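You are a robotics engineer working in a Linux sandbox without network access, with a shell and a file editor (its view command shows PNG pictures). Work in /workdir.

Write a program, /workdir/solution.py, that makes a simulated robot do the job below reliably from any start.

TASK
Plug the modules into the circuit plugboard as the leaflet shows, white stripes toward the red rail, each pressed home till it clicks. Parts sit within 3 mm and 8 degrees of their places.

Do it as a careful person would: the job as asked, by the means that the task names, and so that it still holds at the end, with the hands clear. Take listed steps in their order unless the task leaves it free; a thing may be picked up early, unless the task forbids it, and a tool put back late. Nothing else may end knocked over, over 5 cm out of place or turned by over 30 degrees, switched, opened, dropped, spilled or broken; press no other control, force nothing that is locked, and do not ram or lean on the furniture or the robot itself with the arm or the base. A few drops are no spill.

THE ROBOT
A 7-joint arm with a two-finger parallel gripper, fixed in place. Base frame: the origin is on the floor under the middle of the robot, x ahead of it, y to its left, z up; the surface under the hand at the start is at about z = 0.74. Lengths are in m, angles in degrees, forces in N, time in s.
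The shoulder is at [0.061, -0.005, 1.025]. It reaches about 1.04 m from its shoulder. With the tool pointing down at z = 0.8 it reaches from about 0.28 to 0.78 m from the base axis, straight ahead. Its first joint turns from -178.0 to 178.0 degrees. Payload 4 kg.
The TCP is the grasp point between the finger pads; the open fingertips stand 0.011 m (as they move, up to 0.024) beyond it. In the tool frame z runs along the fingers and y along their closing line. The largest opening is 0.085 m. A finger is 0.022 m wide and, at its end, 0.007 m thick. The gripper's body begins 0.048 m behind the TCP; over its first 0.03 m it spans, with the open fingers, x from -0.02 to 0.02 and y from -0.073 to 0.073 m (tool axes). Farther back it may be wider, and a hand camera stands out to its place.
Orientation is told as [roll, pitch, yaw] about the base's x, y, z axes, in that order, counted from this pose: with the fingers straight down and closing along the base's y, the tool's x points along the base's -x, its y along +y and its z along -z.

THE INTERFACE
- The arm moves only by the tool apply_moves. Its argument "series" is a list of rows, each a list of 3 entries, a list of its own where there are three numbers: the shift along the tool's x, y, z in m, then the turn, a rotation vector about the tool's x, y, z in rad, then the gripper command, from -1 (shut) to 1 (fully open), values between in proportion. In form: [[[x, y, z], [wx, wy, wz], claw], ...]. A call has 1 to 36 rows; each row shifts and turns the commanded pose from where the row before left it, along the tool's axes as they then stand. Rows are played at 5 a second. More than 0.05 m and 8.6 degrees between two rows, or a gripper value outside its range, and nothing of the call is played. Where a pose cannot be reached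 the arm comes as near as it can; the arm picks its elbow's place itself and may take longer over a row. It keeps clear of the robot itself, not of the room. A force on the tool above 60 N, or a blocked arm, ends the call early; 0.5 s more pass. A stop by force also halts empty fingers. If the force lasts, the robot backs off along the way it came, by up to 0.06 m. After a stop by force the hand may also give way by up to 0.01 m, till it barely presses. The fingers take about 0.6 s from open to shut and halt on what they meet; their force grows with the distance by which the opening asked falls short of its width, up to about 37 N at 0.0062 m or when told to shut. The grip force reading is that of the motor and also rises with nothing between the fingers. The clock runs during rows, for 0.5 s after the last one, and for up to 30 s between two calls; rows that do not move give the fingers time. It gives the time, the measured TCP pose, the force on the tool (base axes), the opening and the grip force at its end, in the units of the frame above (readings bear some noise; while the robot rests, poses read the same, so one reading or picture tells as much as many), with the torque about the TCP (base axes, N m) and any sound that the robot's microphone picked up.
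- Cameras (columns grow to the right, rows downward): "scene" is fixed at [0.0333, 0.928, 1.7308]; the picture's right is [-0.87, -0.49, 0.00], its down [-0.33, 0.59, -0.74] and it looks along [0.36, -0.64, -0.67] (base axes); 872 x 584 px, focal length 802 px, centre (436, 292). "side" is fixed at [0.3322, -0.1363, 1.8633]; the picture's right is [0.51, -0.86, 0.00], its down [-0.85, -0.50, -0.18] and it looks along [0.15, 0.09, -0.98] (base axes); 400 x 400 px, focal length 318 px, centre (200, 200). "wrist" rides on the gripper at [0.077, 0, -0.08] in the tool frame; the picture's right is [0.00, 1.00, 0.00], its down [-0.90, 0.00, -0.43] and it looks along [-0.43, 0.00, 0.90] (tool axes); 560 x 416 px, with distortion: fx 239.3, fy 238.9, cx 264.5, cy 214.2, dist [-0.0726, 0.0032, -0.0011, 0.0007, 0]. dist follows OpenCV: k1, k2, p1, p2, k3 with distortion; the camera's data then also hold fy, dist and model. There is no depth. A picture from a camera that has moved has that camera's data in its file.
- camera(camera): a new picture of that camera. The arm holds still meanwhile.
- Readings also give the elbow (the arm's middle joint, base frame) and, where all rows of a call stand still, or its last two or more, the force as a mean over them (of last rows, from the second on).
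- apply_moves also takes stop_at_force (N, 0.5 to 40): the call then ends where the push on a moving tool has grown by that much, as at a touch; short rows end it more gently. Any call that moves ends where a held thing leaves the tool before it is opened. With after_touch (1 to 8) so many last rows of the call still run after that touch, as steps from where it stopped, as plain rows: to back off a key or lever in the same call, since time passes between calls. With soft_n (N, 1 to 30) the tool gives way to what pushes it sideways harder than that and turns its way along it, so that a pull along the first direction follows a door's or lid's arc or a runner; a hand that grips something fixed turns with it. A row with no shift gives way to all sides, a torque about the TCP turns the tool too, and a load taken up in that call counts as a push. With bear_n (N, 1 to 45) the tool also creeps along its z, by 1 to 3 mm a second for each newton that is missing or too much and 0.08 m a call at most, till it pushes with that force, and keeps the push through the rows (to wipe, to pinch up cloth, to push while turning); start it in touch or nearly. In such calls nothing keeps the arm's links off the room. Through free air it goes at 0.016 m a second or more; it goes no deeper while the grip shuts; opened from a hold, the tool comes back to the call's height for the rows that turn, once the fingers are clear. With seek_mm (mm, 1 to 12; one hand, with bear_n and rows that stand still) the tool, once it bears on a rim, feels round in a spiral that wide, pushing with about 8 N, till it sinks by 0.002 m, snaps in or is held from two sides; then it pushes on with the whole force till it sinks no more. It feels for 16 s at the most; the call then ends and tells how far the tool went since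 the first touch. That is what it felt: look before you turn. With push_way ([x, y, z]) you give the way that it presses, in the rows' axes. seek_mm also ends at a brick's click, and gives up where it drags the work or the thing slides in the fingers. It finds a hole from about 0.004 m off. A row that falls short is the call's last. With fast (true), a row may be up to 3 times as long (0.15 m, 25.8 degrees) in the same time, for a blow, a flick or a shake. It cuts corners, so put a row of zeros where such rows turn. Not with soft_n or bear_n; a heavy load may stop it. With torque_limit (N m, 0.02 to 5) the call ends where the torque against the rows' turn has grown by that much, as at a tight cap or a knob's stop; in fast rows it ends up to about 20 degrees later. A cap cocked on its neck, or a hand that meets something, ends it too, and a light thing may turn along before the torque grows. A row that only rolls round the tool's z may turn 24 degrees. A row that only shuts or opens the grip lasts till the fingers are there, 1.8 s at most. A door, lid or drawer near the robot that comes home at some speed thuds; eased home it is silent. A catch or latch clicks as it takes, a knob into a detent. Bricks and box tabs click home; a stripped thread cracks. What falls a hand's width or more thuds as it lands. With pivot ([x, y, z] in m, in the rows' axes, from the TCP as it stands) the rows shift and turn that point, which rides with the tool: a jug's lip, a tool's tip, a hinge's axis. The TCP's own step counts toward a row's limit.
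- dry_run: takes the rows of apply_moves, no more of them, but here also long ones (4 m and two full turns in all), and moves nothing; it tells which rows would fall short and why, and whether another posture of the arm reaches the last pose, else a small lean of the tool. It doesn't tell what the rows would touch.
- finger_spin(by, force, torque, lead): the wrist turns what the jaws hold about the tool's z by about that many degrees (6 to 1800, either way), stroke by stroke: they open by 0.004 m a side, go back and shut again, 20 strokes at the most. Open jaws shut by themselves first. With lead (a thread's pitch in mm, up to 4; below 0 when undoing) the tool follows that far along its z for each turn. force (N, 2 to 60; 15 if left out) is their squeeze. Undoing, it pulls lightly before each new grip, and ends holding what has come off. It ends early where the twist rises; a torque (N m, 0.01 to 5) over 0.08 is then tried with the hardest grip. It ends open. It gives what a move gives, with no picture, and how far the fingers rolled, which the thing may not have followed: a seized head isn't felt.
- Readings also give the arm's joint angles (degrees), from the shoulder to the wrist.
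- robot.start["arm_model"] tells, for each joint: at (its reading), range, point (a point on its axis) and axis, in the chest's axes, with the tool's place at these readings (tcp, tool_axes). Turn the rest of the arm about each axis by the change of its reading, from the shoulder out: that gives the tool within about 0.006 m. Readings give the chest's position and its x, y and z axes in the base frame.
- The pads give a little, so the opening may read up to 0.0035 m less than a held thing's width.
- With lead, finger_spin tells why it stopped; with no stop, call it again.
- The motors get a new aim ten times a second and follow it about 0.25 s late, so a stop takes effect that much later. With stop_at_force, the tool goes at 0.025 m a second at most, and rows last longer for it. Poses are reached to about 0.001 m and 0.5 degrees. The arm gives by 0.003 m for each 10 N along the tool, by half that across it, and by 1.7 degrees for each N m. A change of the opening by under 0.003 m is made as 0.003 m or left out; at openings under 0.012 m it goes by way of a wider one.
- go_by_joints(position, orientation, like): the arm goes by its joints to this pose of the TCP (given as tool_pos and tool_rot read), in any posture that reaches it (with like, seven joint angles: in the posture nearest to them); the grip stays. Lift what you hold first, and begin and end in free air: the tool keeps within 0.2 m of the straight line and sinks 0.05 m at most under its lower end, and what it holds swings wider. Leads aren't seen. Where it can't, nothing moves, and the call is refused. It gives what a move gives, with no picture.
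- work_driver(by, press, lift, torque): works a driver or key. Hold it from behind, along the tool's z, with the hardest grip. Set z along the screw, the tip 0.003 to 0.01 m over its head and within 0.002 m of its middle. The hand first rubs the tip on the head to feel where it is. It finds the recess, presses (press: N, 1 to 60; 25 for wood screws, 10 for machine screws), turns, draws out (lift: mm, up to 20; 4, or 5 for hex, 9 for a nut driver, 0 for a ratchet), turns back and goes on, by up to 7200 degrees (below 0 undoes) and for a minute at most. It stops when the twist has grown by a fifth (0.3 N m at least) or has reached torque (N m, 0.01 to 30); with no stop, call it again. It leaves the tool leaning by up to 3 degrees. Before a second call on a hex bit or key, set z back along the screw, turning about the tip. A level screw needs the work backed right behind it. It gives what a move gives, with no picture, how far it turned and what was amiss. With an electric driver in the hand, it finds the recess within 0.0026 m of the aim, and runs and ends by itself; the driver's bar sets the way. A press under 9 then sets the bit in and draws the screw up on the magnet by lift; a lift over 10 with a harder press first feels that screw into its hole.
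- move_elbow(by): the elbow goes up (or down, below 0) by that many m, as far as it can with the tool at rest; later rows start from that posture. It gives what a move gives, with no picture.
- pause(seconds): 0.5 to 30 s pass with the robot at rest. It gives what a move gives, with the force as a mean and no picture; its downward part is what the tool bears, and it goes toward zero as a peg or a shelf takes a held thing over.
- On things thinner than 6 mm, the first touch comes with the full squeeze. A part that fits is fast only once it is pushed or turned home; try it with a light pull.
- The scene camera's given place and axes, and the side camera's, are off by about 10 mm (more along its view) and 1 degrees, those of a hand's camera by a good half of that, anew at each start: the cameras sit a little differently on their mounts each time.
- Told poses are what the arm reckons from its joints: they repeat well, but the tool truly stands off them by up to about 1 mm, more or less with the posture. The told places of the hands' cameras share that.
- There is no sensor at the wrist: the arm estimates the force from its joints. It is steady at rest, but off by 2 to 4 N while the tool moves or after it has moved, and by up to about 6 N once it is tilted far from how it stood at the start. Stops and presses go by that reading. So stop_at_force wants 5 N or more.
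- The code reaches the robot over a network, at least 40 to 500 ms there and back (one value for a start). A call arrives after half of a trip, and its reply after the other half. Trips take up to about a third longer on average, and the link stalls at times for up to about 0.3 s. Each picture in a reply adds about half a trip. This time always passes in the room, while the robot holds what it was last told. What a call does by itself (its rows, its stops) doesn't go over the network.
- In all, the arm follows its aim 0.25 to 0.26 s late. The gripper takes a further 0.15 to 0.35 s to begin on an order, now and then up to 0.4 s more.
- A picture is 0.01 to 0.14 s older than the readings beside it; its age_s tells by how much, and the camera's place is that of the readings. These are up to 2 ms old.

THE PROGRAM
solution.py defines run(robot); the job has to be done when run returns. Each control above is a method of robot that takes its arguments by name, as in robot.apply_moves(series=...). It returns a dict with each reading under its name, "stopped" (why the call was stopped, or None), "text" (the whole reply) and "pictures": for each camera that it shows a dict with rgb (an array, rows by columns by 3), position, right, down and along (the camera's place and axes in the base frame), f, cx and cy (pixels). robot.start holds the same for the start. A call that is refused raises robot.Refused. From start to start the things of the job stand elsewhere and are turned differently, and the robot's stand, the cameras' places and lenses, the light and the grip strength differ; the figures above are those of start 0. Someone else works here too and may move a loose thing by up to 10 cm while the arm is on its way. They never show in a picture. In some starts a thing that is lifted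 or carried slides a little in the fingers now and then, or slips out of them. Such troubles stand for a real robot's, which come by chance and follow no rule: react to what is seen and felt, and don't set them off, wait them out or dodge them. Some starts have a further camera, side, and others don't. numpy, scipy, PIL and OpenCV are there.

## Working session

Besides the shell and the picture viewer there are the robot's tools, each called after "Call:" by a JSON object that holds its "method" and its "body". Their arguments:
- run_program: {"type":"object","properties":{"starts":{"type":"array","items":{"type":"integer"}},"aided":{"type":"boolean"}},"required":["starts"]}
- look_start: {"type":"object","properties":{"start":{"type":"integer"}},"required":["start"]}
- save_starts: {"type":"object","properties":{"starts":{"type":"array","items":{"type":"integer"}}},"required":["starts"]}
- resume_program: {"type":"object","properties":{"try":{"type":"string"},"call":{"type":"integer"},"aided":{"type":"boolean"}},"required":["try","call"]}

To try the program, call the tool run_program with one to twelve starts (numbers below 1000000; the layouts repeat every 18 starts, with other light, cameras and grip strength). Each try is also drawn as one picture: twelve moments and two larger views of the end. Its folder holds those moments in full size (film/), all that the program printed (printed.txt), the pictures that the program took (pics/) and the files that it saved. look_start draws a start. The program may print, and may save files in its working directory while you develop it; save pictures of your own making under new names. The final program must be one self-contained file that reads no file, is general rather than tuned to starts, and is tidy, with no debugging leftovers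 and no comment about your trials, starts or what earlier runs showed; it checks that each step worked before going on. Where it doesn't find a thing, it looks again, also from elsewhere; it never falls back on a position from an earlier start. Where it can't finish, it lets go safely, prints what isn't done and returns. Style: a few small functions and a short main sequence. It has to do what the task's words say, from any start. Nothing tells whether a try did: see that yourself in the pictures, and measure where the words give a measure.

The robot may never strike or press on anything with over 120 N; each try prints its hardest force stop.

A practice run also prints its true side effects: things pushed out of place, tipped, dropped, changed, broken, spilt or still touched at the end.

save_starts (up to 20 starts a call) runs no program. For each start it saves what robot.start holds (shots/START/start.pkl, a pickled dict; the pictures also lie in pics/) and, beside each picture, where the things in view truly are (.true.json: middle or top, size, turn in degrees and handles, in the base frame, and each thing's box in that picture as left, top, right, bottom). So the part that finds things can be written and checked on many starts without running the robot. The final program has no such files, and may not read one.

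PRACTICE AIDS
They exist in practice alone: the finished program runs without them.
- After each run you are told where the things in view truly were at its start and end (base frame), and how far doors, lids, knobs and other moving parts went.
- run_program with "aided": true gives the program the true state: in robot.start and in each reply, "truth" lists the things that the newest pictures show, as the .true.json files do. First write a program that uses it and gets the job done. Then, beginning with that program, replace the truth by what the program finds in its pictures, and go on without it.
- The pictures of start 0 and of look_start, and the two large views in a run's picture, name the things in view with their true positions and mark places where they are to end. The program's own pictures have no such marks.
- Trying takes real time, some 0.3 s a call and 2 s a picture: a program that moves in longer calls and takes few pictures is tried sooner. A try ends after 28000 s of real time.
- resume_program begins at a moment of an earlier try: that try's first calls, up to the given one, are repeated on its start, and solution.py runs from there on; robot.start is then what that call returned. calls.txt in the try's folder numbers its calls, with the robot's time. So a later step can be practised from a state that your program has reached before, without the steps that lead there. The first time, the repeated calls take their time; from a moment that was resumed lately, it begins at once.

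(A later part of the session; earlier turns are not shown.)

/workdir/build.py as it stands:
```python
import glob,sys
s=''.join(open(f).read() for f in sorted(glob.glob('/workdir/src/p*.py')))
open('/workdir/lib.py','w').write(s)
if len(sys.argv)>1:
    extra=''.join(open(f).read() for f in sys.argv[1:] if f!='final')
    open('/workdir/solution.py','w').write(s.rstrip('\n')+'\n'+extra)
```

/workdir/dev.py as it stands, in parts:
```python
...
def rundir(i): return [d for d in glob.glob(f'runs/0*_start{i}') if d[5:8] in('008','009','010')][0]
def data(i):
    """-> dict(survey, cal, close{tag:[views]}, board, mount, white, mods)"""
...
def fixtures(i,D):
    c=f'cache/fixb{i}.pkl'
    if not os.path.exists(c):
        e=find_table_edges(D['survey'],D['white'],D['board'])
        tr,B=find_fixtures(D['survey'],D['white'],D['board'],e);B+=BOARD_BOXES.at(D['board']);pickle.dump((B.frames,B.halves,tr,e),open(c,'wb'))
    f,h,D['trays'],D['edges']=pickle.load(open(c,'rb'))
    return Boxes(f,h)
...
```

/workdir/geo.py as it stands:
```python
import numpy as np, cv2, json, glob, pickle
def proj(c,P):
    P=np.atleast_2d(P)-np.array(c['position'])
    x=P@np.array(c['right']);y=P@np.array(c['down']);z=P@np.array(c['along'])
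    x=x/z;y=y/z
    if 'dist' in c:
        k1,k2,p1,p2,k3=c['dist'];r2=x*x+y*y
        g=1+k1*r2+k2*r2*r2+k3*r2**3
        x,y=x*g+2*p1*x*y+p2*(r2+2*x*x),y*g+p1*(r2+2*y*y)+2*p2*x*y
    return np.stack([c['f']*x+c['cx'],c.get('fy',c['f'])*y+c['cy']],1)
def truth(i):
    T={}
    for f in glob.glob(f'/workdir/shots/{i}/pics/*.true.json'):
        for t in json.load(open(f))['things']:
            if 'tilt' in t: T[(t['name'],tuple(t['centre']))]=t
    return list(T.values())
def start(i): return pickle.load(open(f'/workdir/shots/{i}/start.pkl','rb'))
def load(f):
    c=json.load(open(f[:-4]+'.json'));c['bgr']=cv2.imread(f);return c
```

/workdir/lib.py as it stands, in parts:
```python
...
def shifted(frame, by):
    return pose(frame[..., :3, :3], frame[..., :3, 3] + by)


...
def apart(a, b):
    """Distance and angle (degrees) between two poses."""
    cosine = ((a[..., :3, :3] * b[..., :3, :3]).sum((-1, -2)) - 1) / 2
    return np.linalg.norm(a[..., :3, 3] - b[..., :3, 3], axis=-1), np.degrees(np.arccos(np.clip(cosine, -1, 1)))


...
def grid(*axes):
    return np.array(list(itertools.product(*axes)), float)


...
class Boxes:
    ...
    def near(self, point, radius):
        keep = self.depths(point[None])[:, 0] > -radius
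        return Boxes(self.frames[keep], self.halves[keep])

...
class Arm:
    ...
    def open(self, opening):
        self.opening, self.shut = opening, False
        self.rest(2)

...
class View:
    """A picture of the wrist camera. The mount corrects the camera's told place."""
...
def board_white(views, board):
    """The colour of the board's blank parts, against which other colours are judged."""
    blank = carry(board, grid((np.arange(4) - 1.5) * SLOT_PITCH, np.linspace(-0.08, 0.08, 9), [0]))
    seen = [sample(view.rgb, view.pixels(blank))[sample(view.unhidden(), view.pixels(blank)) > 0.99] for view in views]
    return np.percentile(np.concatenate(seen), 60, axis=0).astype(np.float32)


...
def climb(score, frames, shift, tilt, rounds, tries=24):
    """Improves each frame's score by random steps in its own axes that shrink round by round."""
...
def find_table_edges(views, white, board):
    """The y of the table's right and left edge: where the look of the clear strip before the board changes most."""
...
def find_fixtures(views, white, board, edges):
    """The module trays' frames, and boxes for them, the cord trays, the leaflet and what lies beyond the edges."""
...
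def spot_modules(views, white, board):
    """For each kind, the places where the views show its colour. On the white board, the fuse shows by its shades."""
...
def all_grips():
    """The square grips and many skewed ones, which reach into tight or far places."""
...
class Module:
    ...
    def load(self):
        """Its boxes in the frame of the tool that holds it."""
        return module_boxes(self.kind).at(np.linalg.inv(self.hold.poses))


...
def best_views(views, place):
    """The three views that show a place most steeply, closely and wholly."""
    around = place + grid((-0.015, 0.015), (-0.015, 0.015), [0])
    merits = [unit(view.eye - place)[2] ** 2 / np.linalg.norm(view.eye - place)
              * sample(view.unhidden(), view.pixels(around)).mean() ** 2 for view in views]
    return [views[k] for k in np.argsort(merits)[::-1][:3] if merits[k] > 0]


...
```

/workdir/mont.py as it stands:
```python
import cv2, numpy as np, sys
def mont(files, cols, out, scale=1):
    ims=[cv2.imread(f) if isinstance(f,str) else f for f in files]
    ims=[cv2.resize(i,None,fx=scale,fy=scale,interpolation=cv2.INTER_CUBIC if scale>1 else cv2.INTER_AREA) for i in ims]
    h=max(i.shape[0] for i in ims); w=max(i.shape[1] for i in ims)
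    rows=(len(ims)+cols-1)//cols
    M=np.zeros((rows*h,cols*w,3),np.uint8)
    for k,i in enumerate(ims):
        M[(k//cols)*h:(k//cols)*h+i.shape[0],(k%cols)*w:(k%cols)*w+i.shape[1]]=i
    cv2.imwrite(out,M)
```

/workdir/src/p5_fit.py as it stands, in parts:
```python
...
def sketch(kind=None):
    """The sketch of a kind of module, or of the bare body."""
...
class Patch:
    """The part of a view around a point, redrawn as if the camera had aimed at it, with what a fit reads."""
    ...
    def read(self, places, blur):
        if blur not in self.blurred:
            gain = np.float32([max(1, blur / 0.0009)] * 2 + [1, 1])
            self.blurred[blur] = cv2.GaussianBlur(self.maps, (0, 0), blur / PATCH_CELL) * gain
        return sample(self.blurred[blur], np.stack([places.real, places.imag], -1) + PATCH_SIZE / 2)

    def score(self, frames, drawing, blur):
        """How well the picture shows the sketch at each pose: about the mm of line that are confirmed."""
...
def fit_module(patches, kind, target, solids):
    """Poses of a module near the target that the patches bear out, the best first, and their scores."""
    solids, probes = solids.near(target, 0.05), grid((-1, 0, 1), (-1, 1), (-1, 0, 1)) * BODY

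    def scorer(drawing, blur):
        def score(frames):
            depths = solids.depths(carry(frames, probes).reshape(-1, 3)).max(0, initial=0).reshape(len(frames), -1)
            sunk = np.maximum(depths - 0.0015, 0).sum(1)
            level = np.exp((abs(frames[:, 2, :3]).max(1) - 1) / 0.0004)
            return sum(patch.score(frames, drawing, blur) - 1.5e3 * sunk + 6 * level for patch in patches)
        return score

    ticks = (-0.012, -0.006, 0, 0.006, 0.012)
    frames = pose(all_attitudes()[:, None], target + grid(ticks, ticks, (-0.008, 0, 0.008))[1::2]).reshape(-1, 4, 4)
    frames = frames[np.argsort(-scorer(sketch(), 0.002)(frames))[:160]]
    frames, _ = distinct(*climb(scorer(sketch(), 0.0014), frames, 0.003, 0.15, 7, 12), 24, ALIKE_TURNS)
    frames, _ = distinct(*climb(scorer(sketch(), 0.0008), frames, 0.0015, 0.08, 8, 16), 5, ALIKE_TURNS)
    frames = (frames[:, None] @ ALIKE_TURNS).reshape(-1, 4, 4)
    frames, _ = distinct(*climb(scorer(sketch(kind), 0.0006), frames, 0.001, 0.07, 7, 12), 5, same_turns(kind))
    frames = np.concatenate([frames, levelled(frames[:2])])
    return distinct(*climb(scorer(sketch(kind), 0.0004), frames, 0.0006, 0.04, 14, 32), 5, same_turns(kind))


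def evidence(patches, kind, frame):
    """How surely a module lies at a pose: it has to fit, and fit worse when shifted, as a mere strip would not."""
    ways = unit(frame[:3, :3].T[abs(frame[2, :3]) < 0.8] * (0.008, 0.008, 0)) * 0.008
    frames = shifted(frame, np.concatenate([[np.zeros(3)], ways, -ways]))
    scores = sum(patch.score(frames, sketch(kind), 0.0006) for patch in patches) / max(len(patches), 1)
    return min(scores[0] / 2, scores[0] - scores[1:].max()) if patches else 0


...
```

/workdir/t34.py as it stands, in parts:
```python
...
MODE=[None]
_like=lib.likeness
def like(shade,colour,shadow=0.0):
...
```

View /workdir/v/a.png

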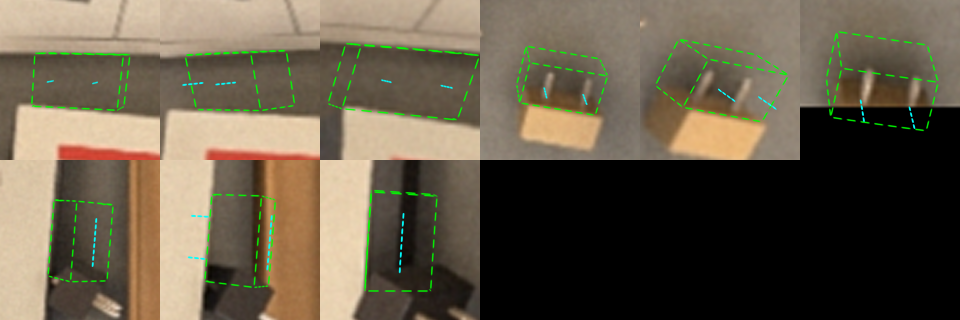

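```bash
cd /workdir && python3 - <<'E'
def sub(f,a,b,n=1):
    s=open(f).read(); assert s.count(a)>=1,(f,a); open(f,'w').write(s.replace(a,b,n))
sub('src/p5_fit.py','''    frames = shifted(frame, np.concatenate([[np.zeros(3)], ways, -ways]))
''','''    shifts = np.concatenate([ways, -ways])[:, None] + grid(*[(-0.0007, 0, 0.0007)] * 3)
    frames = shifted(frame, np.concatenate([[np.zeros(3)], *shifts]))
''')
E
python3 build.py devlog.py; cat > t37.py <<'E'
from dev import *
R=pickle.load(open('cache/fits.pkl','rb'));k='link'
D=data(2);ob=fixtures(2,D)
F0=[r['F'] for r in R if r['i']==2 and r['k']==k and abs(r['F'][1,3]+.147)<.02][0];print(F0)
vs=best_views(D['survey'],F0[:3,3]);rng=np.random.default_rng(0)
for n in range(6):
    b=F0[:3,3]+rng.normal(size=3)*.004;P=[Patch(v,b,k,D['white'],ob.near(b,.15)) for v in vs]
    F,S=fit_module(P,k,b,ob)
    sc=lambda fr,d=sketch(k),bl=0.0004: sum(p.score(fr,d,bl) for p in P)
    f,s=climb(sc,F0[None],.0006,.04,14,32)
    print((b-F0[:3,3])*1000,S.round(),[round(evidence(P,k,x)) for x in F],(apart(F,F0)[0]*1000).round(),'true',s.round(),round(evidence(P,k,f[0])),'coarse',sc(np.array([F[0],F0]),sketch(),.002).round())
b=np.array([0.824,0.1396,0.7642]);P=[Patch(v,b,k,D['white'],ob.near(b,.15)) for v in best_views(D['survey'],b)];F,S=fit_module(P,k,b,ob);print(evidence(P,k,F[0]),S)
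E
python3 t37.py
```

```text
[[-0.871  -0.0087  0.4913  0.6574]
 [ 0.4912  0.0064  0.871  -0.1452]
 [-0.0107  0.9999 -0.0013  0.7593]
 [ 0.      0.      0.      1.    ]]
[ 0.5029 -0.5284  2.5617] [309. 305. 304. 300. 299.] [11, 2, 8, 12, 8] [12. 13. 13. 10. 11.] true [289.] 45 coarse [289. 237.]
[ 0.4196 -2.1427  1.4464] [310. 305. 299. 292. 292.] [13, 4, 13, 11, 12] [12. 13. 10. 10.  9.] true [288.] 45 coarse [292. 237.]
[ 5.216   3.7883 -2.8149] [258. 244. 243. 242. 240.] [14, 13, 12, 14, 9] [ 8.  8.  8. 13.  7.] true [287.] 45 coarse [288. 238.]
[-5.0617 -2.4931  0.1653] [310. 305. 291. 290. 288.] [18, 8, 16, 8, 14] [12. 13.  9. 15. 10.] true [288.] 45 coarse [291. 236.]
[-9.3001 -0.8752 -4.9836] [273. 273. 267. 266. 263.] [3, 4, 0, 1, 14] [18. 18. 18. 18.  8.] true [288.] 45 coarse [294. 238.]
[-2.9291 -2.177  -1.2652] [285. 279. 268. 265. 264.] [12, 2, 5, 2, 2] [12. 13. 18. 18. 18.] true [286.] 45 coarse [272. 236.]
5.138197896460042 [473.4846 472.9907 468.0766 465.7864 463.2527]
```

```bash
cd /workdir && ls -la --time-style=full-iso runs/009_*/solution.py runs/009_*/calls.txt | awk '{print $7,$9}' | sort | cut -c1-8,19- | tr '\n' ' '; nproc; free -m; python3 - <<'E'
s=open('t34.py').read()
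a=s.index("_like=lib.likeness");b=s.index("def job")
s=s[:a]+'''import inspect,textwrap
src=textwrap.dedent(inspect.getsource(lib.Patch.__init__)).replace('0.65 * body - 0.35 * foreign','MODE[0][0] * body - MODE[0][1] * foreign')
lib.MODE=MODE;ns={};exec(src,lib.__dict__,ns);lib.Patch.__init__=ns['__init__']
MODES=[(0.65,0.35),(0.45,0.45),(0.3,0.5)]
'''+s[b:]
open('t38.py','w').write(s)
E
/usr/bin/time -v python3 t38.py 2>&1 | grep -v -E "^\s+(Average|Page|Vol|Inv|Swaps|File|Socket|Signals|Minor|Major|Exit|System|User|Percent|Command)"
```

```text
00:00:00 runs/009_start1/calls.txt 00:00:00 runs/009_start10/calls.txt 00:00:00 runs/009_start12/calls.txt 00:00:00 runs/009_start13/calls.txt 00:00:00 runs/009_start2/calls.txt 00:00:00 runs/009_start3/calls.txt 00:00:00 runs/009_start4/calls.txt 00:00:00 runs/009_start5/calls.txt 00:00:00 runs/009_start6/calls.txt 00:00:00 runs/009_start7/calls.txt 00:00:00 runs/009_start8/calls.txt 00:00:00 runs/009_start9/calls.txt 03:35:55 runs/009_start2/solution.py 03:35:59 runs/009_start1/solution.py 03:36:00 runs/009_start10/solution.py 03:36:03 runs/009_start5/solution.py 03:36:30 runs/009_start3/solution.py 03:36:30 runs/009_start8/solution.py 03:36:32 runs/009_start7/solution.py 03:36:35 runs/009_start6/solution.py 03:37:05 runs/009_start13/solution.py 03:37:06 runs/009_start12/solution.py 03:37:08 runs/009_start9/solution.py 03:37:08 runs/009_start4/solution.py 2
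               total        used        free      shared  buff/cache   available
Mem:            3984         297        3257          13         649        3687
Swap:              0           0           0
bash: line 67: /usr/bin/time: No such file or directory
```

```bash
cd /workdir && cat > t39.py <<'E'
from dev import *
import resource
rss=lambda:resource.getrusage(resource.RUSAGE_SELF).ru_maxrss//1024
print('import',rss())
raw=pickle.load(open(rundir(3)+'/views.pkl','rb'));b,m=pickle.load(open('cache/cal3.pkl','rb'))
vs=[View(p,T,o,m) for tag,p,T,o,tr in raw if tag in('survey','cal')];del raw;w=board_white(vs,b);print('views',len(vs),rss())
e=find_table_edges(vs,w,b);print('edges',rss());tr,B=find_fixtures(vs,w,b,e);print('fix',rss());sp=spot_modules(vs,w,b);print('spots',rss())
p=sp['diode'][0];F,S=fit_module([Patch(v,p,'diode',w,B) for v in best_views(vs,p)],'diode',p,B);print('fit',rss())
all_grips();print('grips',rss())
E
python3 t39.py; time python3 t38.py
```

```text
import 91
views 15 161
edges 161
fix 231
spots 246
fit 437
grips 437
0 (0.65, 0.35) 54 ev [12. 51. 69. 79.] bad 2
0 (0.45, 0.45) 54 ev [14. 50. 63. 71.] bad 2
0 (0.3, 0.5) 54 ev [33. 44. 57. 64.] bad 1
1 (0.65, 0.35) 108 ev [53. 67. 84. 93.] bad 0
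1 (0.45, 0.45) 108 ev [45. 62. 80. 87.] bad 0
1 (0.3, 0.5) 108 ev [40. 56. 72. 81.] bad 0
(2, 0, [0.655, -0.15, 0.759], 90) [[12, 13, -11], [14, 18, 73], [33, 1, 0]]
(2, 1, [0.655, -0.15, 0.759], 90) [[53, 1, 0], [45, 1, 0], [40, 1, 0]]
(12, 0, [0.56, -0.032, 0.756], 90) [[65, 5, -10], [63, 5, -10], [56, 5, -11]]
real	4m48.752s
user	8m56.732s
sys	0m31.706s
```

```bash
cd /workdir && python3 - <<'E'
def sub(f,a,b,n=1):
    s=open(f).read(); assert s.count(a)>=1,(f,a); open(f,'w').write(s.replace(a,b,n))
sub('src/p5_fit.py','''    frames = frames[np.argsort(-scorer(sketch(), 0.002)(frames))[:160]]
''','''    scores = np.concatenate([scorer(sketch(), 0.002)(part) for part in np.array_split(frames, 24)])
    frames = frames[np.argsort(-scores)[:160]]
''')
E
python3 build.py devlog.py; python3 t39.py; sed -i 's/MODES=\[(0.65,0.35),(0.45,0.45),(0.3,0.5)\]/MODES=[(0.3,0.7),(0.35,0.55)]/' t38.py; time python3 t38.py
```

```text
import 90
views 15 161
edges 161
fix 232
spots 246
fit 246
grips 296
0 (0.3, 0.7) 54 ev [32. 43. 54. 61.] bad 1
0 (0.35, 0.55) 54 ev [35. 46. 58. 65.] bad 1
1 (0.3, 0.7) 108 ev [36. 51. 70. 79.] bad 0
1 (0.35, 0.55) 108 ev [40. 57. 74. 82.] bad 0
(2, 0, [0.655, -0.15, 0.759], 90) [[32, 1, 0], [35, 1, 0]]
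(2, 1, [0.655, -0.15, 0.759], 90) [[36, 0, 0], [40, 1, 0]]
(6, 0, [0.778, -0.225, 0.759], 135) [[40, 2, 3], [46, 2, 3]]
(6, 1, [0.778, -0.225, 0.759], 135) [[39, 2, 0], [46, 2, 0]]
(6, 2, [0.778, -0.225, 0.759], 135) [[39, 3, 1], [45, 3, 1]]
(12, 0, [0.56, -0.032, 0.756], 90) [[55, 5, -10], [58, 5, -10]]
real	2m3.960s
user	4m2.929s
sys	0m1.237s
```

Call:
{"method": "run_program", "body": {"starts": [19,20,21,22,25,26,27,32,35], "aided": true}}

```text
start 19: the program ran to its end; ended at 1078 s after 699 calls; force stops 1, the hardest at 60 N; side effects: none; picture: runs/015_start19/film.png
truly, at the start (base frame, m): circuit plugboard middle [0.615, -0.04, 0.755], turned -91.0 degrees; fuse module middle [0.785, 0.188, 0.758], turned -1.0 degrees; link module middle [0.776, -0.306, 0.76], turned 180.0 degrees; link module middle [0.665, -0.285, 0.765], turned -90.0 degrees; blue resistor module middle [0.497, 0.399, 0.765], turned -10.0 degrees; red lamp module middle [0.665, 0.225, 0.769], turned -90.0 degrees; diode module middle [0.525, 0.355, 0.766], turned -90.0 degrees; beige resistor module middle [0.376, -0.216, 0.751], turned -176.0 degrees; yellow lamp module middle [0.525, 0.225, 0.769], turned -90.0 degrees; link module middle [0.595, -0.285, 0.765], turned -90.0 degrees; beige resistor module middle [0.669, 0.413, 0.762], turned -90.0 degrees; green lamp module middle [0.577, -0.49, 0.752], turned -88.0 degrees; diode module middle [0.525, -0.415, 0.766], turned -90.0 degrees; blue resistor module middle [0.525, -0.35, 0.766], turned -90.0 degrees; orange lamp module middle [0.595, 0.29, 0.769], turned -90.0 degrees; right module tray middle [0.615, -0.35, 0.75], turned -90.0 degrees
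truly, at the end (base frame, m): circuit plugboard middle [0.613, -0.042, 0.755], turned -91.0 degrees; fuse module middle [0.674, 0.073, 0.775], turned 89.0 degrees; link module middle [0.67, -0.101, 0.774], turned -91.0 degrees; link module middle [0.616, 0.074, 0.774], turned -91.0 degrees; blue resistor module middle [0.611, -0.158, 0.775], turned -91.0 degrees; red lamp module middle [0.557, 0.017, 0.778], turned -91.0 degrees; diode module middle [0.672, -0.043, 0.775], turned -91.0 degrees; beige resistor module middle [0.612, -0.1, 0.775], turned 89.0 degrees; yellow lamp module middle [0.556, -0.041, 0.778], turned -91.0 degrees; link module middle [0.673, 0.015, 0.774], turned -91.0 degrees; beige resistor module middle [0.613, -0.042, 0.775], turned -91.0 degrees; green lamp module middle [0.554, -0.099, 0.778], turned -91.0 degrees; diode module middle [0.669, -0.159, 0.775], turned -91.0 degrees; blue resistor module middle [0.615, 0.016, 0.775], turned -91.0 degrees; orange lamp module middle [0.553, -0.157, 0.778], turned -91.0 degrees; right module tray middle [0.615, -0.35, 0.75], turned -90.0 degrees
Step 10: the arm was stopped on its way.
Step 10: the beige resistor has moved.
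Step 10: the arm was stopped on its way.

start 20: the program ran to its end; ended at 1007 s after 655 calls; force stops 0; side effects: none; picture: runs/015_start20/film.png
truly, at the start (base frame, m): circuit plugboard middle [0.683, 0.024, 0.755], turned -95.0 degrees; fuse module middle [0.647, 0.287, 0.766], turned -91.0 degrees; link module middle [0.645, -0.3, 0.765], turned -90.0 degrees; link module middle [0.827, -0.264, 0.752], turned -4.0 degrees; blue resistor module middle [0.579, 0.354, 0.766], turned -91.0 degrees; red lamp module middle [0.635, 0.237, 0.76], turned -92.0 degrees; diode module middle [0.568, 0.47, 0.756], turned 100.0 degrees; beige resistor module middle [0.442, -0.42, 0.751], turned 169.0 degrees; yellow lamp module middle [0.577, 0.289, 0.769], turned -91.0 degrees; link module middle [0.655, -0.15, 0.759], turned 150.0 degrees; beige resistor module middle [0.65, 0.417, 0.766], turned 89.0 degrees; green lamp module middle [0.606, -0.415, 0.767], turned 58.0 degrees; diode module middle [0.575, -0.365, 0.766], turned -90.0 degrees; blue resistor module middle [0.489, -0.359, 0.751], turned 101.0 degrees; orange lamp module middle [0.678, 0.468, 0.76], turned 89.0 degrees; right module tray middle [0.665, -0.3, 0.75], turned -90.0 degrees
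truly, at the end (base frame, m): circuit plugboard middle [0.683, 0.024, 0.755], turned -95.0 degrees; fuse module middle [0.751, 0.135, 0.775], turned 85.0 degrees; link module middle [0.693, 0.14, 0.774], turned -95.0 degrees; link module middle [0.746, 0.077, 0.775], turned -95.0 degrees; blue resistor module middle [0.688, 0.082, 0.775], turned -95.0 degrees; red lamp module middle [0.63, 0.087, 0.778], turned -95.0 degrees; diode module middle [0.731, -0.096, 0.775], turned -95.0 degrees; beige resistor module middle [0.678, -0.033, 0.775], turned -95.0 degrees; yellow lamp module middle [0.625, 0.029, 0.778], turned -95.0 degrees; link module middle [0.736, -0.038, 0.775], turned -95.0 degrees; beige resistor module middle [0.683, 0.024, 0.775], turned 85.0 degrees; green lamp module middle [0.62, -0.028, 0.779], turned -95.0 degrees; diode module middle [0.741, 0.019, 0.775], turned -95.0 degrees; blue resistor module middle [0.673, -0.091, 0.775], turned -95.0 degrees; orange lamp module middle [0.615, -0.086, 0.778], turned -95.0 degrees; right module tray middle [0.665, -0.3, 0.75], turned -90.0 degrees
Step 10: no beige resistor is to be seen.
Step 10: the beige resistor isn't where it was.

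start 21: the program ran to its end; ended at 797 s after 561 calls; force stops 0; side effects: none; picture: runs/015_start21/film.png
truly, at the start (base frame, m): circuit plugboard middle [0.678, 0.012, 0.755], turned -95.0 degrees; fuse module middle [0.652, 0.26, 0.766], turned -91.0 degrees; link module middle [0.645, -0.3, 0.765], turned -90.0 degrees; link module middle [0.715, -0.235, 0.765], turned -90.0 degrees; blue resistor module middle [0.582, 0.325, 0.766], turned -91.0 degrees; red lamp module middle [0.722, 0.259, 0.769], turned -91.0 degrees; diode module middle [0.551, 0.448, 0.762], turned 89.0 degrees; beige resistor module middle [0.457, -0.17, 0.751], turned 65.0 degrees; yellow lamp module middle [0.582, 0.26, 0.769], turned -91.0 degrees; link module middle [0.843, -0.254, 0.758], turned 180.0 degrees; beige resistor module middle [0.698, 0.491, 0.758], turned -111.0 degrees; green lamp module middle [0.658, -0.419, 0.761], turned 90.0 degrees; diode module middle [0.575, -0.365, 0.766], turned -90.0 degrees; blue resistor module middle [0.575, -0.3, 0.766], turned -90.0 degrees; orange lamp module middle [0.652, 0.325, 0.769], turned -91.0 degrees; right module tray middle [0.665, -0.3, 0.75], turned -90.0 degrees
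truly, at the end (base frame, m): circuit plugboard middle [0.677, 0.01, 0.755], turned -95.0 degrees; fuse module middle [0.744, 0.121, 0.775], turned -95.0 degrees; link module middle [0.687, 0.126, 0.774], turned -95.0 degrees; link module middle [0.74, 0.063, 0.774], turned -95.0 degrees; blue resistor module middle [0.682, 0.068, 0.775], turned 85.0 degrees; red lamp module middle [0.624, 0.073, 0.778], turned -95.0 degrees; diode module middle [0.726, -0.11, 0.775], turned -95.0 degrees; beige resistor module middle [0.677, 0.01, 0.775], turned -95.0 degrees; yellow lamp module middle [0.62, 0.015, 0.778], turned -95.0 degrees; link module middle [0.731, -0.052, 0.774], turned -95.0 degrees; beige resistor module middle [0.673, -0.048, 0.775], turned -95.0 degrees; green lamp module middle [0.615, -0.043, 0.778], turned -95.0 degrees; diode module middle [0.735, 0.006, 0.775], turned -95.0 degrees; blue resistor module middle [0.668, -0.105, 0.775], turned -95.0 degrees; orange lamp module middle [0.61, -0.101, 0.778], turned -95.0 degrees; right module tray middle [0.665, -0.3, 0.75], turned -90.0 degrees
Step 11: the link has moved.

start 22: the program ran to its end; ended at 808 s after 527 calls; force stops 0; side effects: none; picture: runs/015_start22/film.png
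truly, at the start (base frame, m): circuit plugboard middle [0.684, 0.025, 0.755], turned -88.0 degrees; fuse module middle [0.645, 0.275, 0.766], turned -90.0 degrees; link module middle [0.645, -0.3, 0.765], turned -90.0 degrees; link module middle [0.641, -0.158, 0.758], turned -90.0 degrees; blue resistor module middle [0.575, 0.34, 0.766], turned -90.0 degrees; red lamp module middle [0.715, 0.275, 0.769], turned -90.0 degrees; diode module middle [0.597, 0.457, 0.756], turned 100.0 degrees; beige resistor module middle [0.504, -0.164, 0.752], turned 97.0 degrees; yellow lamp module middle [0.575, 0.275, 0.769], turned -90.0 degrees; link module middle [0.645, -0.235, 0.765], turned -90.0 degrees; beige resistor module middle [0.681, 0.456, 0.764], turned -79.0 degrees; green lamp module middle [0.689, -0.416, 0.76], turned -90.0 degrees; diode module middle [0.575, -0.365, 0.766], turned -90.0 degrees; blue resistor module middle [0.575, -0.3, 0.766], turned -90.0 degrees; orange lamp module middle [0.804, 0.301, 0.768], turned 114.0 degrees; right module tray middle [0.665, -0.3, 0.75], turned -90.0 degrees
truly, at the end (base frame, m): circuit plugboard middle [0.683, 0.025, 0.755], turned -88.0 degrees; fuse module middle [0.737, 0.143, 0.775], turned -88.0 degrees; link module middle [0.739, 0.085, 0.774], turned -88.0 degrees; link module middle [0.743, -0.031, 0.774], turned -88.0 degrees; blue resistor module middle [0.681, 0.083, 0.775], turned 92.0 degrees; red lamp module middle [0.623, 0.081, 0.778], turned -88.0 degrees; diode module middle [0.745, -0.089, 0.775], turned -88.0 degrees; beige resistor module middle [0.685, -0.033, 0.775], turned -88.0 degrees; yellow lamp module middle [0.625, 0.023, 0.778], turned -88.0 degrees; link module middle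 [0.679, 0.141, 0.774], turned -88.0 degrees; beige resistor module middle [0.683, 0.025, 0.775], turned -88.0 degrees; green lamp module middle [0.627, -0.035, 0.778], turned -88.0 degrees; diode module middle [0.741, 0.027, 0.775], turned -88.0 degrees; blue resistor module middle [0.687, -0.091, 0.775], turned 92.0 degrees; orange lamp module middle [0.629, -0.093, 0.778], turned -88.0 degrees; right module tray middle [0.665, -0.3, 0.75], turned -90.0 degrees

start 25: the program ran to its end; ended at 860 s after 532 calls; force stops 1, the hardest at 60 N; side effects: none; picture: runs/015_start25/film.png
truly, at the start (base frame, m): circuit plugboard middle [0.601, 0.068, 0.755], turned -91.0 degrees; fuse module middle [0.595, 0.325, 0.766], turned -90.0 degrees; link module middle [0.765, -0.185, 0.762], turned -180.0 degrees; link module middle [0.665, -0.185, 0.765], turned -90.0 degrees; blue resistor module middle [0.525, 0.39, 0.766], turned -90.0 degrees; red lamp module middle [0.785, 0.304, 0.757], turned -15.0 degrees; diode module middle [0.471, 0.499, 0.764], turned 160.0 degrees; beige resistor module middle [0.525, -0.185, 0.766], turned 90.0 degrees; yellow lamp module middle [0.525, 0.325, 0.769], turned -90.0 degrees; link module middle [0.552, -0.135, 0.76], turned 90.0 degrees; beige resistor module middle [0.624, 0.502, 0.757], turned 88.0 degrees; green lamp module middle [0.587, -0.417, 0.76], turned -38.0 degrees; diode module middle [0.525, -0.315, 0.766], turned -90.0 degrees; blue resistor module middle [0.525, -0.25, 0.766], turned -90.0 degrees; orange lamp module middle [0.595, 0.39, 0.769], turned -90.0 degrees; left module tray middle [0.615, 0.39, 0.75], turned -90.0 degrees
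truly, at the end (base frame, m): circuit plugboard middle [0.601, 0.068, 0.755], turned -91.0 degrees; fuse module middle [0.662, 0.183, 0.775], turned 89.0 degrees; link module middle [0.658, 0.009, 0.774], turned 89.0 degrees; link module middle [0.604, 0.184, 0.774], turned -91.0 degrees; blue resistor module middle [0.598, -0.048, 0.775], turned 89.0 degrees; red lamp module middle [0.544, 0.128, 0.778], turned -91.0 degrees; diode module middle [0.659, 0.067, 0.775], turned -91.0 degrees; beige resistor module middle [0.601, 0.068, 0.775], turned 89.0 degrees; yellow lamp module middle [0.543, 0.07, 0.778], turned -91.0 degrees; link module middle [0.66, 0.125, 0.774], turned 89.0 degrees; beige resistor module middle [0.599, 0.01, 0.775], turned 89.0 degrees; green lamp module middle [0.541, 0.012, 0.779], turned -91.0 degrees; diode module middle [0.656, -0.049, 0.775], turned -91.0 degrees; blue resistor module middle [0.602, 0.126, 0.775], turned 89.0 degrees; orange lamp module middle [0.54, -0.046, 0.778], turned -91.0 degrees; right module tray middle [0.615, -0.25, 0.75], turned -90.0 degrees

start 26: the program ran to its end; ended at 1451 s after 1091 calls; force stops 0; side effects: none; picture: runs/015_start26/film.png
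truly, at the start (base frame, m): circuit plugboard middle [0.647, 0.023, 0.755], turned -87.0 degrees; fuse module middle [0.604, 0.274, 0.766], turned -89.0 degrees; link module middle [0.614, -0.412, 0.757], turned 91.0 degrees; link module middle [0.598, -0.185, 0.76], turned -90.0 degrees; blue resistor module middle [0.533, 0.338, 0.766], turned -89.0 degrees; red lamp module middle [0.674, 0.275, 0.769], turned -89.0 degrees; diode module middle [0.532, 0.403, 0.766], turned -89.0 degrees; beige resistor module middle [0.481, -0.462, 0.759], turned 168.0 degrees; yellow lamp module middle [0.534, 0.273, 0.769], turned -89.0 degrees; link module middle [0.595, -0.235, 0.765], turned -90.0 degrees; beige resistor module middle [0.596, 0.475, 0.76], turned 91.0 degrees; green lamp module middle [0.782, -0.227, 0.756], turned 0.0 degrees; diode module middle [0.525, -0.365, 0.766], turned -90.0 degrees; blue resistor module middle [0.413, -0.371, 0.751], turned -177.0 degrees; orange lamp module middle [0.603, 0.339, 0.769], turned -89.0 degrees; right module tray middle [0.615, -0.3, 0.75], turned -90.0 degrees
truly, at the end (base frame, m): circuit plugboard middle [0.647, 0.023, 0.755], turned -87.0 degrees; fuse module middle [0.7, 0.142, 0.775], turned -87.0 degrees; link module middle [0.614, -0.412, 0.757], turned 91.0 degrees; link module middle [0.702, 0.084, 0.774], turned -87.0 degrees; blue resistor module middle [0.644, 0.081, 0.775], turned -87.0 degrees; red lamp module middle [0.586, 0.078, 0.778], turned -87.0 degrees; diode module middle [0.705, 0.026, 0.775], turned -87.0 degrees; beige resistor module middle [0.647, 0.023, 0.775], turned -87.0 degrees; yellow lamp module middle [0.589, 0.02, 0.778], turned -87.0 degrees; link module middle [0.642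, 0.139, 0.774], turned -87.0 degrees; beige resistor module middle [0.375, 0.094, 0.751], turned 60.0 degrees; green lamp module middle [0.441, -0.026, 0.751], turned -120.0 degrees; diode module middle [0.525, -0.365, 0.766], turned -90.0 degrees; blue resistor module middle [0.413, -0.371, 0.751], turned -177.0 degrees; orange lamp module middle [0.603, 0.339, 0.769], turned -89.0 degrees; right module tray middle [0.615, -0.3, 0.75], turned -90.0 degrees
Step 7: there is no clear way.
Step 7: there is no clear way.
Step 7: there is no clear way.
Step 7: the beige resistor has moved.
Step 9: there is no clear way.
Step 9: there is no clear way.
Step 9: the green lamp doesn't get home.
un", series=self.rows(kept))
                                     ~~~~~~~~~^^^^^^^^^^^^^^^^^^^^^^^^^^^^^^^^^^^
  File "solution.py", line 1495, in _logged_call
    if _S['t'] - _S.setdefault('t0', self.state['time_s']) > 1450: raise RuntimeError('ABORT: too long')
                                                                   ^^^^^^^^^^^^^^^^^^^^^^^^^^^^^^^^^^^^^
RuntimeError: ABORT: too long

start 27: the program ran to its end; ended at 933 s after 584 calls; force stops 2, the hardest at 60 N; side effects: none; picture: runs/015_start27/film.png
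truly, at the start (base frame, m): circuit plugboard middle [0.611, -0.035, 0.755], turned -93.0 degrees; fuse module middle [0.762, 0.215, 0.764], turned 169.0 degrees; link module middle [0.582, -0.495, 0.752], turned 110.0 degrees; link module middle [0.665, -0.285, 0.765], turned -90.0 degrees; blue resistor module middle [0.402, 0.398, 0.751], turned -12.0 degrees; red lamp module middle [0.67, 0.221, 0.769], turned -91.0 degrees; diode module middle [0.517, 0.412, 0.762], turned -85.0 degrees; beige resistor module middle [0.419, -0.221, 0.751], turned 87.0 degrees; yellow lamp module middle [0.53, 0.223, 0.769], turned -91.0 degrees; link module middle [0.778, -0.303, 0.759], turned 0.0 degrees; beige resistor module middle [0.72, 0.485, 0.758], turned -19.0 degrees; green lamp module middle [0.595, -0.415, 0.769], turned 90.0 degrees; diode module middle [0.525, -0.415, 0.766], turned -90.0 degrees; blue resistor module middle [0.525, -0.35, 0.766], turned -90.0 degrees; orange lamp module middle [0.571, 0.172, 0.759], turned -91.0 degrees; right module tray middle [0.615, -0.35, 0.75], turned -90.0 degrees
truly, at the end (base frame, m): circuit plugboard middle [0.607, -0.036, 0.755], turned -93.0 degrees; fuse module middle [0.672, 0.076, 0.775], turned 87.0 degrees; link module middle [0.669, 0.019, 0.774], turned 87.0 degrees; link module middle [0.614, 0.08, 0.774], turned -93.0 degrees; blue resistor module middle [0.6, -0.152, 0.775], turned -93.0 degrees; red lamp module middle [0.553, 0.025, 0.778], turned -93.0 degrees; diode module middle [0.658, -0.155, 0.775], turned -93.0 degrees; beige resistor module middle [0.607, -0.036, 0.775], turned -93.0 degrees; yellow lamp module middle [0.549, -0.032, 0.778], turned -93.0 degrees; link module middle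 [0.662, -0.097, 0.774], turned -93.0 degrees; beige resistor module middle [0.604, -0.094, 0.775], turned 87.0 degrees; green lamp module middle [0.546, -0.09, 0.778], turned -93.0 degrees; diode module middle [0.665, -0.039, 0.775], turned -93.0 degrees; blue resistor module middle [0.611, 0.022, 0.775], turned 87.0 degrees; orange lamp module middle [0.543, -0.148, 0.779], turned -93.0 degrees; right module tray middle [0.615, -0.35, 0.75], turned -90.0 degrees
Step 11: the link isn't where it was.

start 32: the program ran to its end; ended at 662 s after 391 calls; force stops 0; side effects: none; picture: runs/015_start32/film.png
truly, at the start (base frame, m): circuit plugboard middle [0.606, -0.006, 0.755], turned -10.0 degrees; fuse module middle [0.595, 0.275, 0.766], turned -90.0 degrees; link module middle [0.577, -0.19, 0.764], turned 18.0 degrees; link module middle [0.665, -0.235, 0.765], turned -90.0 degrees; blue resistor module middle [0.525, 0.34, 0.766], turned -90.0 degrees; red lamp module middle [0.571, 0.226, 0.768], turned 170.0 degrees; diode module middle [0.408, 0.44, 0.751], turned 81.0 degrees; beige resistor module middle [0.396, -0.368, 0.751], turned -114.0 degrees; yellow lamp module middle [0.525, 0.275, 0.769], turned -90.0 degrees; link module middle [0.595, -0.235, 0.765], turned -90.0 degrees; beige resistor module middle [0.684, 0.525, 0.758], turned -43.0 degrees; green lamp module middle [0.675, -0.45, 0.752], turned -123.0 degrees; diode module middle [0.525, -0.365, 0.766], turned -90.0 degrees; blue resistor module middle [0.525, -0.3, 0.766], turned -90.0 degrees; orange lamp module middle [0.595, 0.34, 0.769], turned -90.0 degrees; left module tray middle [0.615, 0.34, 0.75], turned -90.0 degrees
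truly, at the end (base frame, m): circuit plugboard middle [0.61, -0.006, 0.755], turned -10.0 degrees; fuse module middle [0.595, 0.275, 0.766], turned -90.0 degrees; link module middle [0.413, 0.029, 0.762], turned 172.0 degrees; link module middle [0.397, 0.034, 0.751], turned -179.0 degrees; blue resistor module middle [0.525, 0.34, 0.766], turned -90.0 degrees; red lamp module middle [0.571, 0.226, 0.768], turned 170.0 degrees; diode module middle [0.408, 0.44, 0.751], turned 81.0 degrees; beige resistor module middle [0.396, -0.368, 0.751], turned -114.0 degrees; yellow lamp module middle [0.525, 0.275, 0.769], turned -90.0 degrees; link module middle [0.439, 0.026, 0.751], turned 24.0 degrees; beige resistor module middle [0.684, 0.525, 0.758], turned -43.0 degrees; green lamp module middle [0.675, -0.45, 0.752], turned -123.0 degrees; diode module middle [0.525, -0.365, 0.766], turned -90.0 degrees; blue resistor module middle [0.525, -0.3, 0.766], turned -90.0 degrees; orange lamp module middle [0.595, 0.34, 0.769], turned -90.0 degrees; right module tray middle [0.615, -0.3, 0.75], turned -90.0 degrees
Step 1: the link isn't where it was.
Step 1: the link has moved.
Step 1: the link isn't where it was.
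Step 1: the link isn't where it was.
Step 1: the link isn't where it was.
Step 1: no link is to be seen.
Step 1: the link isn't where it was.
Step 1: the link isn't where it was.
Not done: the link in column 1, row 2.
Not done: the fuse in column 1, row 1.
Not done: the red lamp in column 2, row 3.
Not done: the blue resistor in column 2, row 2.
Not done: the link in column 2, row 1.
Not done: the yellow lamp in column 3, row 3.
Not done: the beige resistor in column 3, row 2.
Not done: the diode in column 3, row 1.
Not done: the green lamp in column 4, row 3.
Not done: the beige resistor in column 4, row 2.
Not done: the link in column 4, row 1.
Not done: the orange lamp in column 5, row 3.
Not done: the blue resistor in column 5, row 2.
Not done: the diode in column 5, row 1.

start 35: the program ran to its end; ended at 1342 s after 719 calls; force stops 1, the hardest at 60 N; side effects: none; picture: runs/015_start35/film.png
truly, at the start (base frame, m): circuit plugboard middle [0.691, 0.067, 0.755], turned -90.0 degrees; fuse module middle [0.683, 0.507, 0.76], turned 90.0 degrees; link module middle [0.805, -0.13, 0.762], turned -177.0 degrees; link module middle [0.715, -0.185, 0.765], turned -90.0 degrees; blue resistor module middle [0.575, 0.39, 0.766], turned -90.0 degrees; red lamp module middle [0.802, 0.28, 0.76], turned 180.0 degrees; diode module middle [0.474, 0.491, 0.751], turned 103.0 degrees; beige resistor module middle [0.524, -0.13, 0.762], turned 168.0 degrees; yellow lamp module middle [0.575, 0.325, 0.769], turned -90.0 degrees; link module middle [0.645, -0.185, 0.765], turned -90.0 degrees; beige resistor module middle [0.645, 0.564, 0.751], turned 59.0 degrees; green lamp module middle [0.636, -0.375, 0.762], turned -89.0 degrees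; diode module middle [0.474, -0.327, 0.751], turned -174.0 degrees; blue resistor module middle [0.575, -0.25, 0.766], turned -90.0 degrees; orange lamp module middle [0.62, 0.275, 0.767], turned 110.0 degrees
truly, at the end (base frame, m): circuit plugboard middle [0.691, 0.067, 0.755], turned -90.0 degrees; fuse module middle [0.749, 0.183, 0.775], turned 90.0 degrees; link module middle [0.749, 0.009, 0.774], turned -90.0 degrees; link module middle [0.691, 0.183, 0.774], turned -90.0 degrees; blue resistor module middle [0.691, 0.125, 0.775], turned -90.0 degrees; red lamp module middle [0.633, 0.125, 0.778], turned -90.0 degrees; diode module middle [0.749, 0.067, 0.775], turned -90.0 degrees; beige resistor module middle [0.691, 0.009, 0.775], turned 90.0 degrees; yellow lamp module middle [0.633, 0.067, 0.778], turned -90.0 degrees; link module middle [0.749, 0.125, 0.774], turned -90.0 degrees; beige resistor module middle [0.691, 0.067, 0.775], turned -90.0 degrees; green lamp module middle [0.633, 0.009, 0.778], turned -90.0 degrees; diode module middle [0.749, -0.049, 0.775], turned -90.0 degrees; blue resistor module middle [0.691, -0.049, 0.775], turned -90.0 degrees; orange lamp module middle [0.633, -0.049, 0.778], turned -90.0 degrees; right module tray middle [0.665, -0.25, 0.75], turned -90.0 degrees
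Step 5: the link didn't come up.
Step 11: the arm was stopped on its way.
Step 11: the arm was stopped on its way.
```

```bash
cd /workdir; awk 'NR%5==1' mem.log | tr '\n' ';'; echo; for d in runs/015*; do echo $d; grep -E "SETBACK|^end|Trace|ABORT|^survey" $d/log.txt | sed 's/ board .* boxes/ boxes/' | cut -c1-150; done
```

```text
16:23:41 321 1.48;16:28:42 2078 9.38;16:33:42 2066 2.15;16:38:42 2104 2.74;16:43:42 2149 6.95;16:48:42 1140 0.63;16:53:43 592 0.27;
runs/015_start19
survey calls 0-45 pics 1-15 cpu 39.9 boxes 21 holes 6 modules 14/14
  SETBACK in put call 387 pic 91: the arm was stopped on its way []
survey calls 390-420 pics 92-101 cpu 16.8 boxes 21 holes 12 modules 5/5
  SETBACK in take call 429 pic 104: the beige resistor has moved [-26]
survey calls 430-460 pics 105-114 cpu 17.8 boxes 21 holes 12 modules 5/5
  SETBACK in put call 474 pic 117: the arm was stopped on its way []
survey calls 477-507 pics 118-127 cpu 17.1 boxes 21 holes 12 modules 5/5
end 699 calls 169 pics 1078.4 s, cpu 159
runs/015_start20
survey calls 0-45 pics 1-15 cpu 108.5 boxes 21 holes 8 modules 13/14
survey calls 339-369 pics 82-91 cpu 116.1 boxes 21 holes 13 modules 5/5
  SETBACK in measure call 378 pic 94: the beige resistor isn't where it was [7, 4, 2, 2]
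survey calls 379-409 pics 95-104 cpu 123.2 boxes 21 holes 14 modules 5/5
end 655 calls 156 pics 1007.0 s, cpu 420
runs/015_start21
survey calls 0-45 pics 1-15 cpu 40.8 boxes 21 holes 5 modules 14/14
  SETBACK in take call 367 pic 88: the link has moved [-1]
survey calls 368-398 pics 89-98 cpu 12.4 boxes 21 holes 12 modules 4/4
end 561 calls 133 pics 797.3 s, cpu 108
runs/015_start22
survey calls 0-45 pics 1-15 cpu 41.7 boxes 21 holes 6 modules 14/14
end 527 calls 123 pics 807.9 s, cpu 99
runs/015_start25
survey calls 0-45 pics 1-15 cpu 41.4 boxes 21 holes 6 modules 14/14
end 532 calls 121 pics 860.0 s, cpu 96
runs/015_start26
survey calls 0-45 pics 1-15 cpu 39.3 boxes 21 holes 6 modules 14/14
  SETBACK in take call 275 pic 65: there is no clear way []
survey calls 276-306 pics 66-75 cpu 21.0 boxes 21 holes 10 modules 8/8
  SETBACK in put call 352 pic 81: there is no clear way []
survey calls 358-415 pics 82-91 cpu 17.3 boxes 21 holes 10 modules 8/8
  SETBACK in put call 434 pic 94: there is no clear way []
survey calls 440-479 pics 95-104 cpu 17.5 boxes 21 holes 10 modules 8/8
  SETBACK in take call 488 pic 107: the beige resistor has moved [-24]
survey calls 489-519 pics 108-117 cpu 111.0 boxes 21 holes 10 modules 8/8
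  SETBACK in put call 626 pic 135: there is no clear way []
survey calls 632-689 pics 136-145 cpu 18.5 boxes 21 holes 12 modules 6/6
  SETBACK in put call 709 pic 148: there is no clear way []
survey calls 715-754 pics 149-158 cpu 19.5 boxes 21 holes 12 modules 6/6
  SETBACK in plug_in call 988 pic 185: the green lamp doesn't get home []
survey calls 989-1019 pics 186-195 cpu 17.4 boxes 21 holes 12 modules 6/6
Traceback (most recent call last):
RuntimeError: ABORT: too long
end 1092 calls 204 pics 1451.1 s, cpu 364
runs/015_start27
survey calls 0-45 pics 1-15 cpu 37.2 boxes 21 holes 8 modules 14/14
  SETBACK in measure call 385 pic 92: the link isn't where it was [69, 75, 52, 17]
survey calls 386-416 pics 93-102 cpu 48.8 boxes 21 holes 13 modules 4/4
end 584 calls 138 pics 933.0 s, cpu 140
runs/015_start32
survey calls 0-45 pics 1-15 cpu 46.4 boxes 21 holes 6 modules 14/14
  SETBACK in measure call 75 pic 23: the link isn't where it was [30, -5, 15, 5]
survey calls 76-106 pics 24-33 cpu 63.4 boxes 21 holes 7 modules 13/14
  SETBACK in take call 136 pic 41: the link has moved [-7]
survey calls 137-167 pics 42-51 cpu 69.3 boxes 21 holes 8 modules 14/14
  SETBACK in measure call 176 pic 54: the link isn't where it was [10, -24, 23, 5]
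survey calls 177-207 pics 55-64 cpu 72.9 boxes 21 holes 8 modules 14/14
  SETBACK in measure call 216 pic 67: the link isn't where it was [5, 5, 6, 3]
survey calls 217-247 pics 68-77 cpu 69.9 boxes 21 holes 8 modules 12/14
  SETBACK in measure call 277 pic 85: the link isn't where it was [11, -22, 14, 10]
survey calls 278-308 pics 86-95 cpu 67.8 boxes 21 holes 8 modules 11/14
survey calls 309-339 pics 96-105 cpu 65.2 boxes 21 holes 8 modules 12/14
  SETBACK in measure call 348 pic 108: the link isn't where it was [21, -8, 7, -4]
survey calls 349-379 pics 109-118 cpu 78.4 boxes 21 holes 8 modules 14/14
  SETBACK in measure call 388 pic 121: the link isn't where it was [20, -15, 14, -12]
end 391 calls 121 pics 661.8 s, cpu 550
runs/015_start35
survey calls 0-45 pics 1-15 cpu 44.3 boxes 21 holes 9 modules 14/14
  SETBACK in take call 179 pic 45: the link didn't come up [74]
survey calls 182-212 pics 46-55 cpu 20.6 boxes 21 holes 11 modules 10/10
  SETBACK in put call 488 pic 114: the arm was stopped on its way []
survey calls 491-521 pics 115-124 cpu 14.9 boxes 21 holes 13 modules 4/4
  SETBACK in put call 538 pic 128: the arm was stopped on its way []
survey calls 541-571 pics 129-138 cpu 15.9 boxes 21 holes 12 modules 4/4
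end 719 calls 172 pics 1342.2 s, cpu 170
```

```bash
cd /workdir; ls runs/015_start32/pics | wc -l; python3 summ.py runs/015_start32 runs/015_start26 | grep -v "^  survey" | cut -c1-260; grep -v "^    " runs/015_start32/log.txt | sed -n 2,12p | cut -c1-200
```

```text
248
## runs/015_start32
1.link c45 t45: m97 T22 >slot h NOSNAP h
    SETBACK in measure call 75 pic 23: the link isn't where it was [30, -5, 15, 5]
1.link c106 t153: m90 T38 >slot h(-3,1,4°) NOSNAP h(-1,-4,20°) m40(E21.4) T38L40
    SETBACK in take call 136 pic 41: the link has moved [-7]
1.link c167 t264:
    SETBACK in measure call 176 pic 54: the link isn't where it was [10, -24, 23, 5]
1.link c207 t329:
    SETBACK in measure call 216 pic 67: the link isn't where it was [5, 5, 6, 3]
1.link c247 t395: m81 T22 >slot h(-1,1,5°) NOSNAP h
    SETBACK in measure call 277 pic 85: the link isn't where it was [11, -22, 14, 10]
1.link c339 t552:
    SETBACK in measure call 348 pic 108: the link isn't where it was [21, -8, 7, -4]
1.link c379 t618:
    SETBACK in measure call 388 pic 121: the link isn't where it was [20, -15, 14, -12]
  end 391 calls 121 pics 661.8 s, cpu 550
## runs/015_start26
1.link c45 t50: m95 T22 >slot h snap m84(E1.6)
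2.fuse c71 t120: m88 T22 >slot h snap m71
3.red c97 t156: m96 T22 >slot h snap m102
4.blue c123 t195: m98 T22 >slot h snap m97
5.link c149 t234: m74 T46f13.7(ev22) >table90 m86 T38L42 >slotL50 h(-1,3,8°) snap m88
6.yellow c193 t311: m85 T22 >slot h snap m87
7.beige c219 t354: m77 T22 >table90 m66 T22L40 >trayL50 h h m72(n3) T22
    SETBACK in take call 275 pic 65: there is no clear way []
7.beige c306 t469: m80 T38L26 >table122 m87 T38L30 >slotL60
    SETBACK in put call 352 pic 81: there is no clear way []
7.beige c415 t591: m89 T38L30 >slotL60
    SETBACK in put call 434 pic 94: there is no clear way []
7.beige c479 t669: m84 T38L39
    SETBACK in take call 488 pic 107: the beige resistor has moved [-24]
7.beige c519 t726: m85 T22 >slot h snap m57
8.diode c553 t803: m107 T22 >slot h snap m100
9.green c579 t844: m108 T38L21 >table122L28 m91 T38L30 >slotL60
    SETBACK in put call 626 pic 135: there is no clear way []
9.green c689 t942: m102 T38L39 >slotL50
    SETBACK in put call 709 pic 148: there is no clear way []
9.green c754 t1021: m104 T38 >table90 m105 T38 >table90 m101 T38 >table90 m102 T38 >table90 m102 T38 >table90 m101 T38 >table90 m102 T38 >table90 m101 T38 >table90 m103 T38 >table90
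    SETBACK in plug_in call 988 pic 185: the green lamp doesn't get home []
9.green c1019 t1342: m102 T38 >table90 m103 T38 >table90 m102 T38 >table90
  Traceback (most recent call last):
    File "solution.py", line 1559, in run
    File "solution.py", line 1476, in run
    File "solution.py", line 1528, in g
    File "solution.py", line 1433, in plug_in
    File "solution.py", line 1528, in g
    File "solution.py", line 1246, in measure
    File "solution.py", line 1135, in look_from
    File "solution.py", line 328, in travel
    File "solution.py", line 267, in can_follow
    File "solution.py", line 1495, in _logged_call
      if _S['t'] - _S.setdefault('t0', self.state['time_s']) > 1450: raise RuntimeError('ABORT: too long')
  RuntimeError: ABORT: too long
  end 1092 calls 204 pics 1451.1 s, cpu 364
plug_in call 45 ======== step 1 link t=45
measure calls 45-51 pics 16-17 cpu 1.0 link [ 0.6651 -0.2346  0.7703] yaw 90 tilt 0 ERR [ 0.1  0.4 -0.2] -0 0 ev [98, 97] off slot [ 230.7 -258.3  -10.3]
take call 51 w0.022 flaw 0.6 L10 at [ 0.6613 -0.2346  0.7916]
take calls 51-57 pics 18-18 cpu 0.1 ev [58]
put call 57 goal [0.4344 0.0238 0.7806] tilt 0 L10 tool [0.435  0.0275 0.8019] cost 2.0
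measure_in_hand calls 59-60 pics 19-19 cpu 0.1 slid [-0.6 -0.   1.3] 2.8 board moved [ 0.3 -0.1  0. ] [0.4339 0.0243 0.8144] yaw -10 tilt 3 ERR [-0.2  1.1 -2.1] 0 3
measure_in_hand calls 63-64 pics 20-20 cpu 0.1 slid [-0.7  0.   0.2] 1.9 board moved [-0.5  0.5  0. ] [0.4312 0.0318 0.7613] yaw -9 tilt 3 ERR [-0.   1.7 -2.2] 0 1
  SETBACK in measure call 75 pic 23: the link isn't where it was [30, -5, 15, 5]
free_hand call 75 FREE HAND
survey calls 76-106 pics 24-33 cpu 63.4 board [0.5493 0.0042 0.7706] -9.7 mount [ 0.0005  0.0001 -0.0103] boxes 21 holes 7 modules 13/14
plug_in call 106 ======== step 1 link t=153
```

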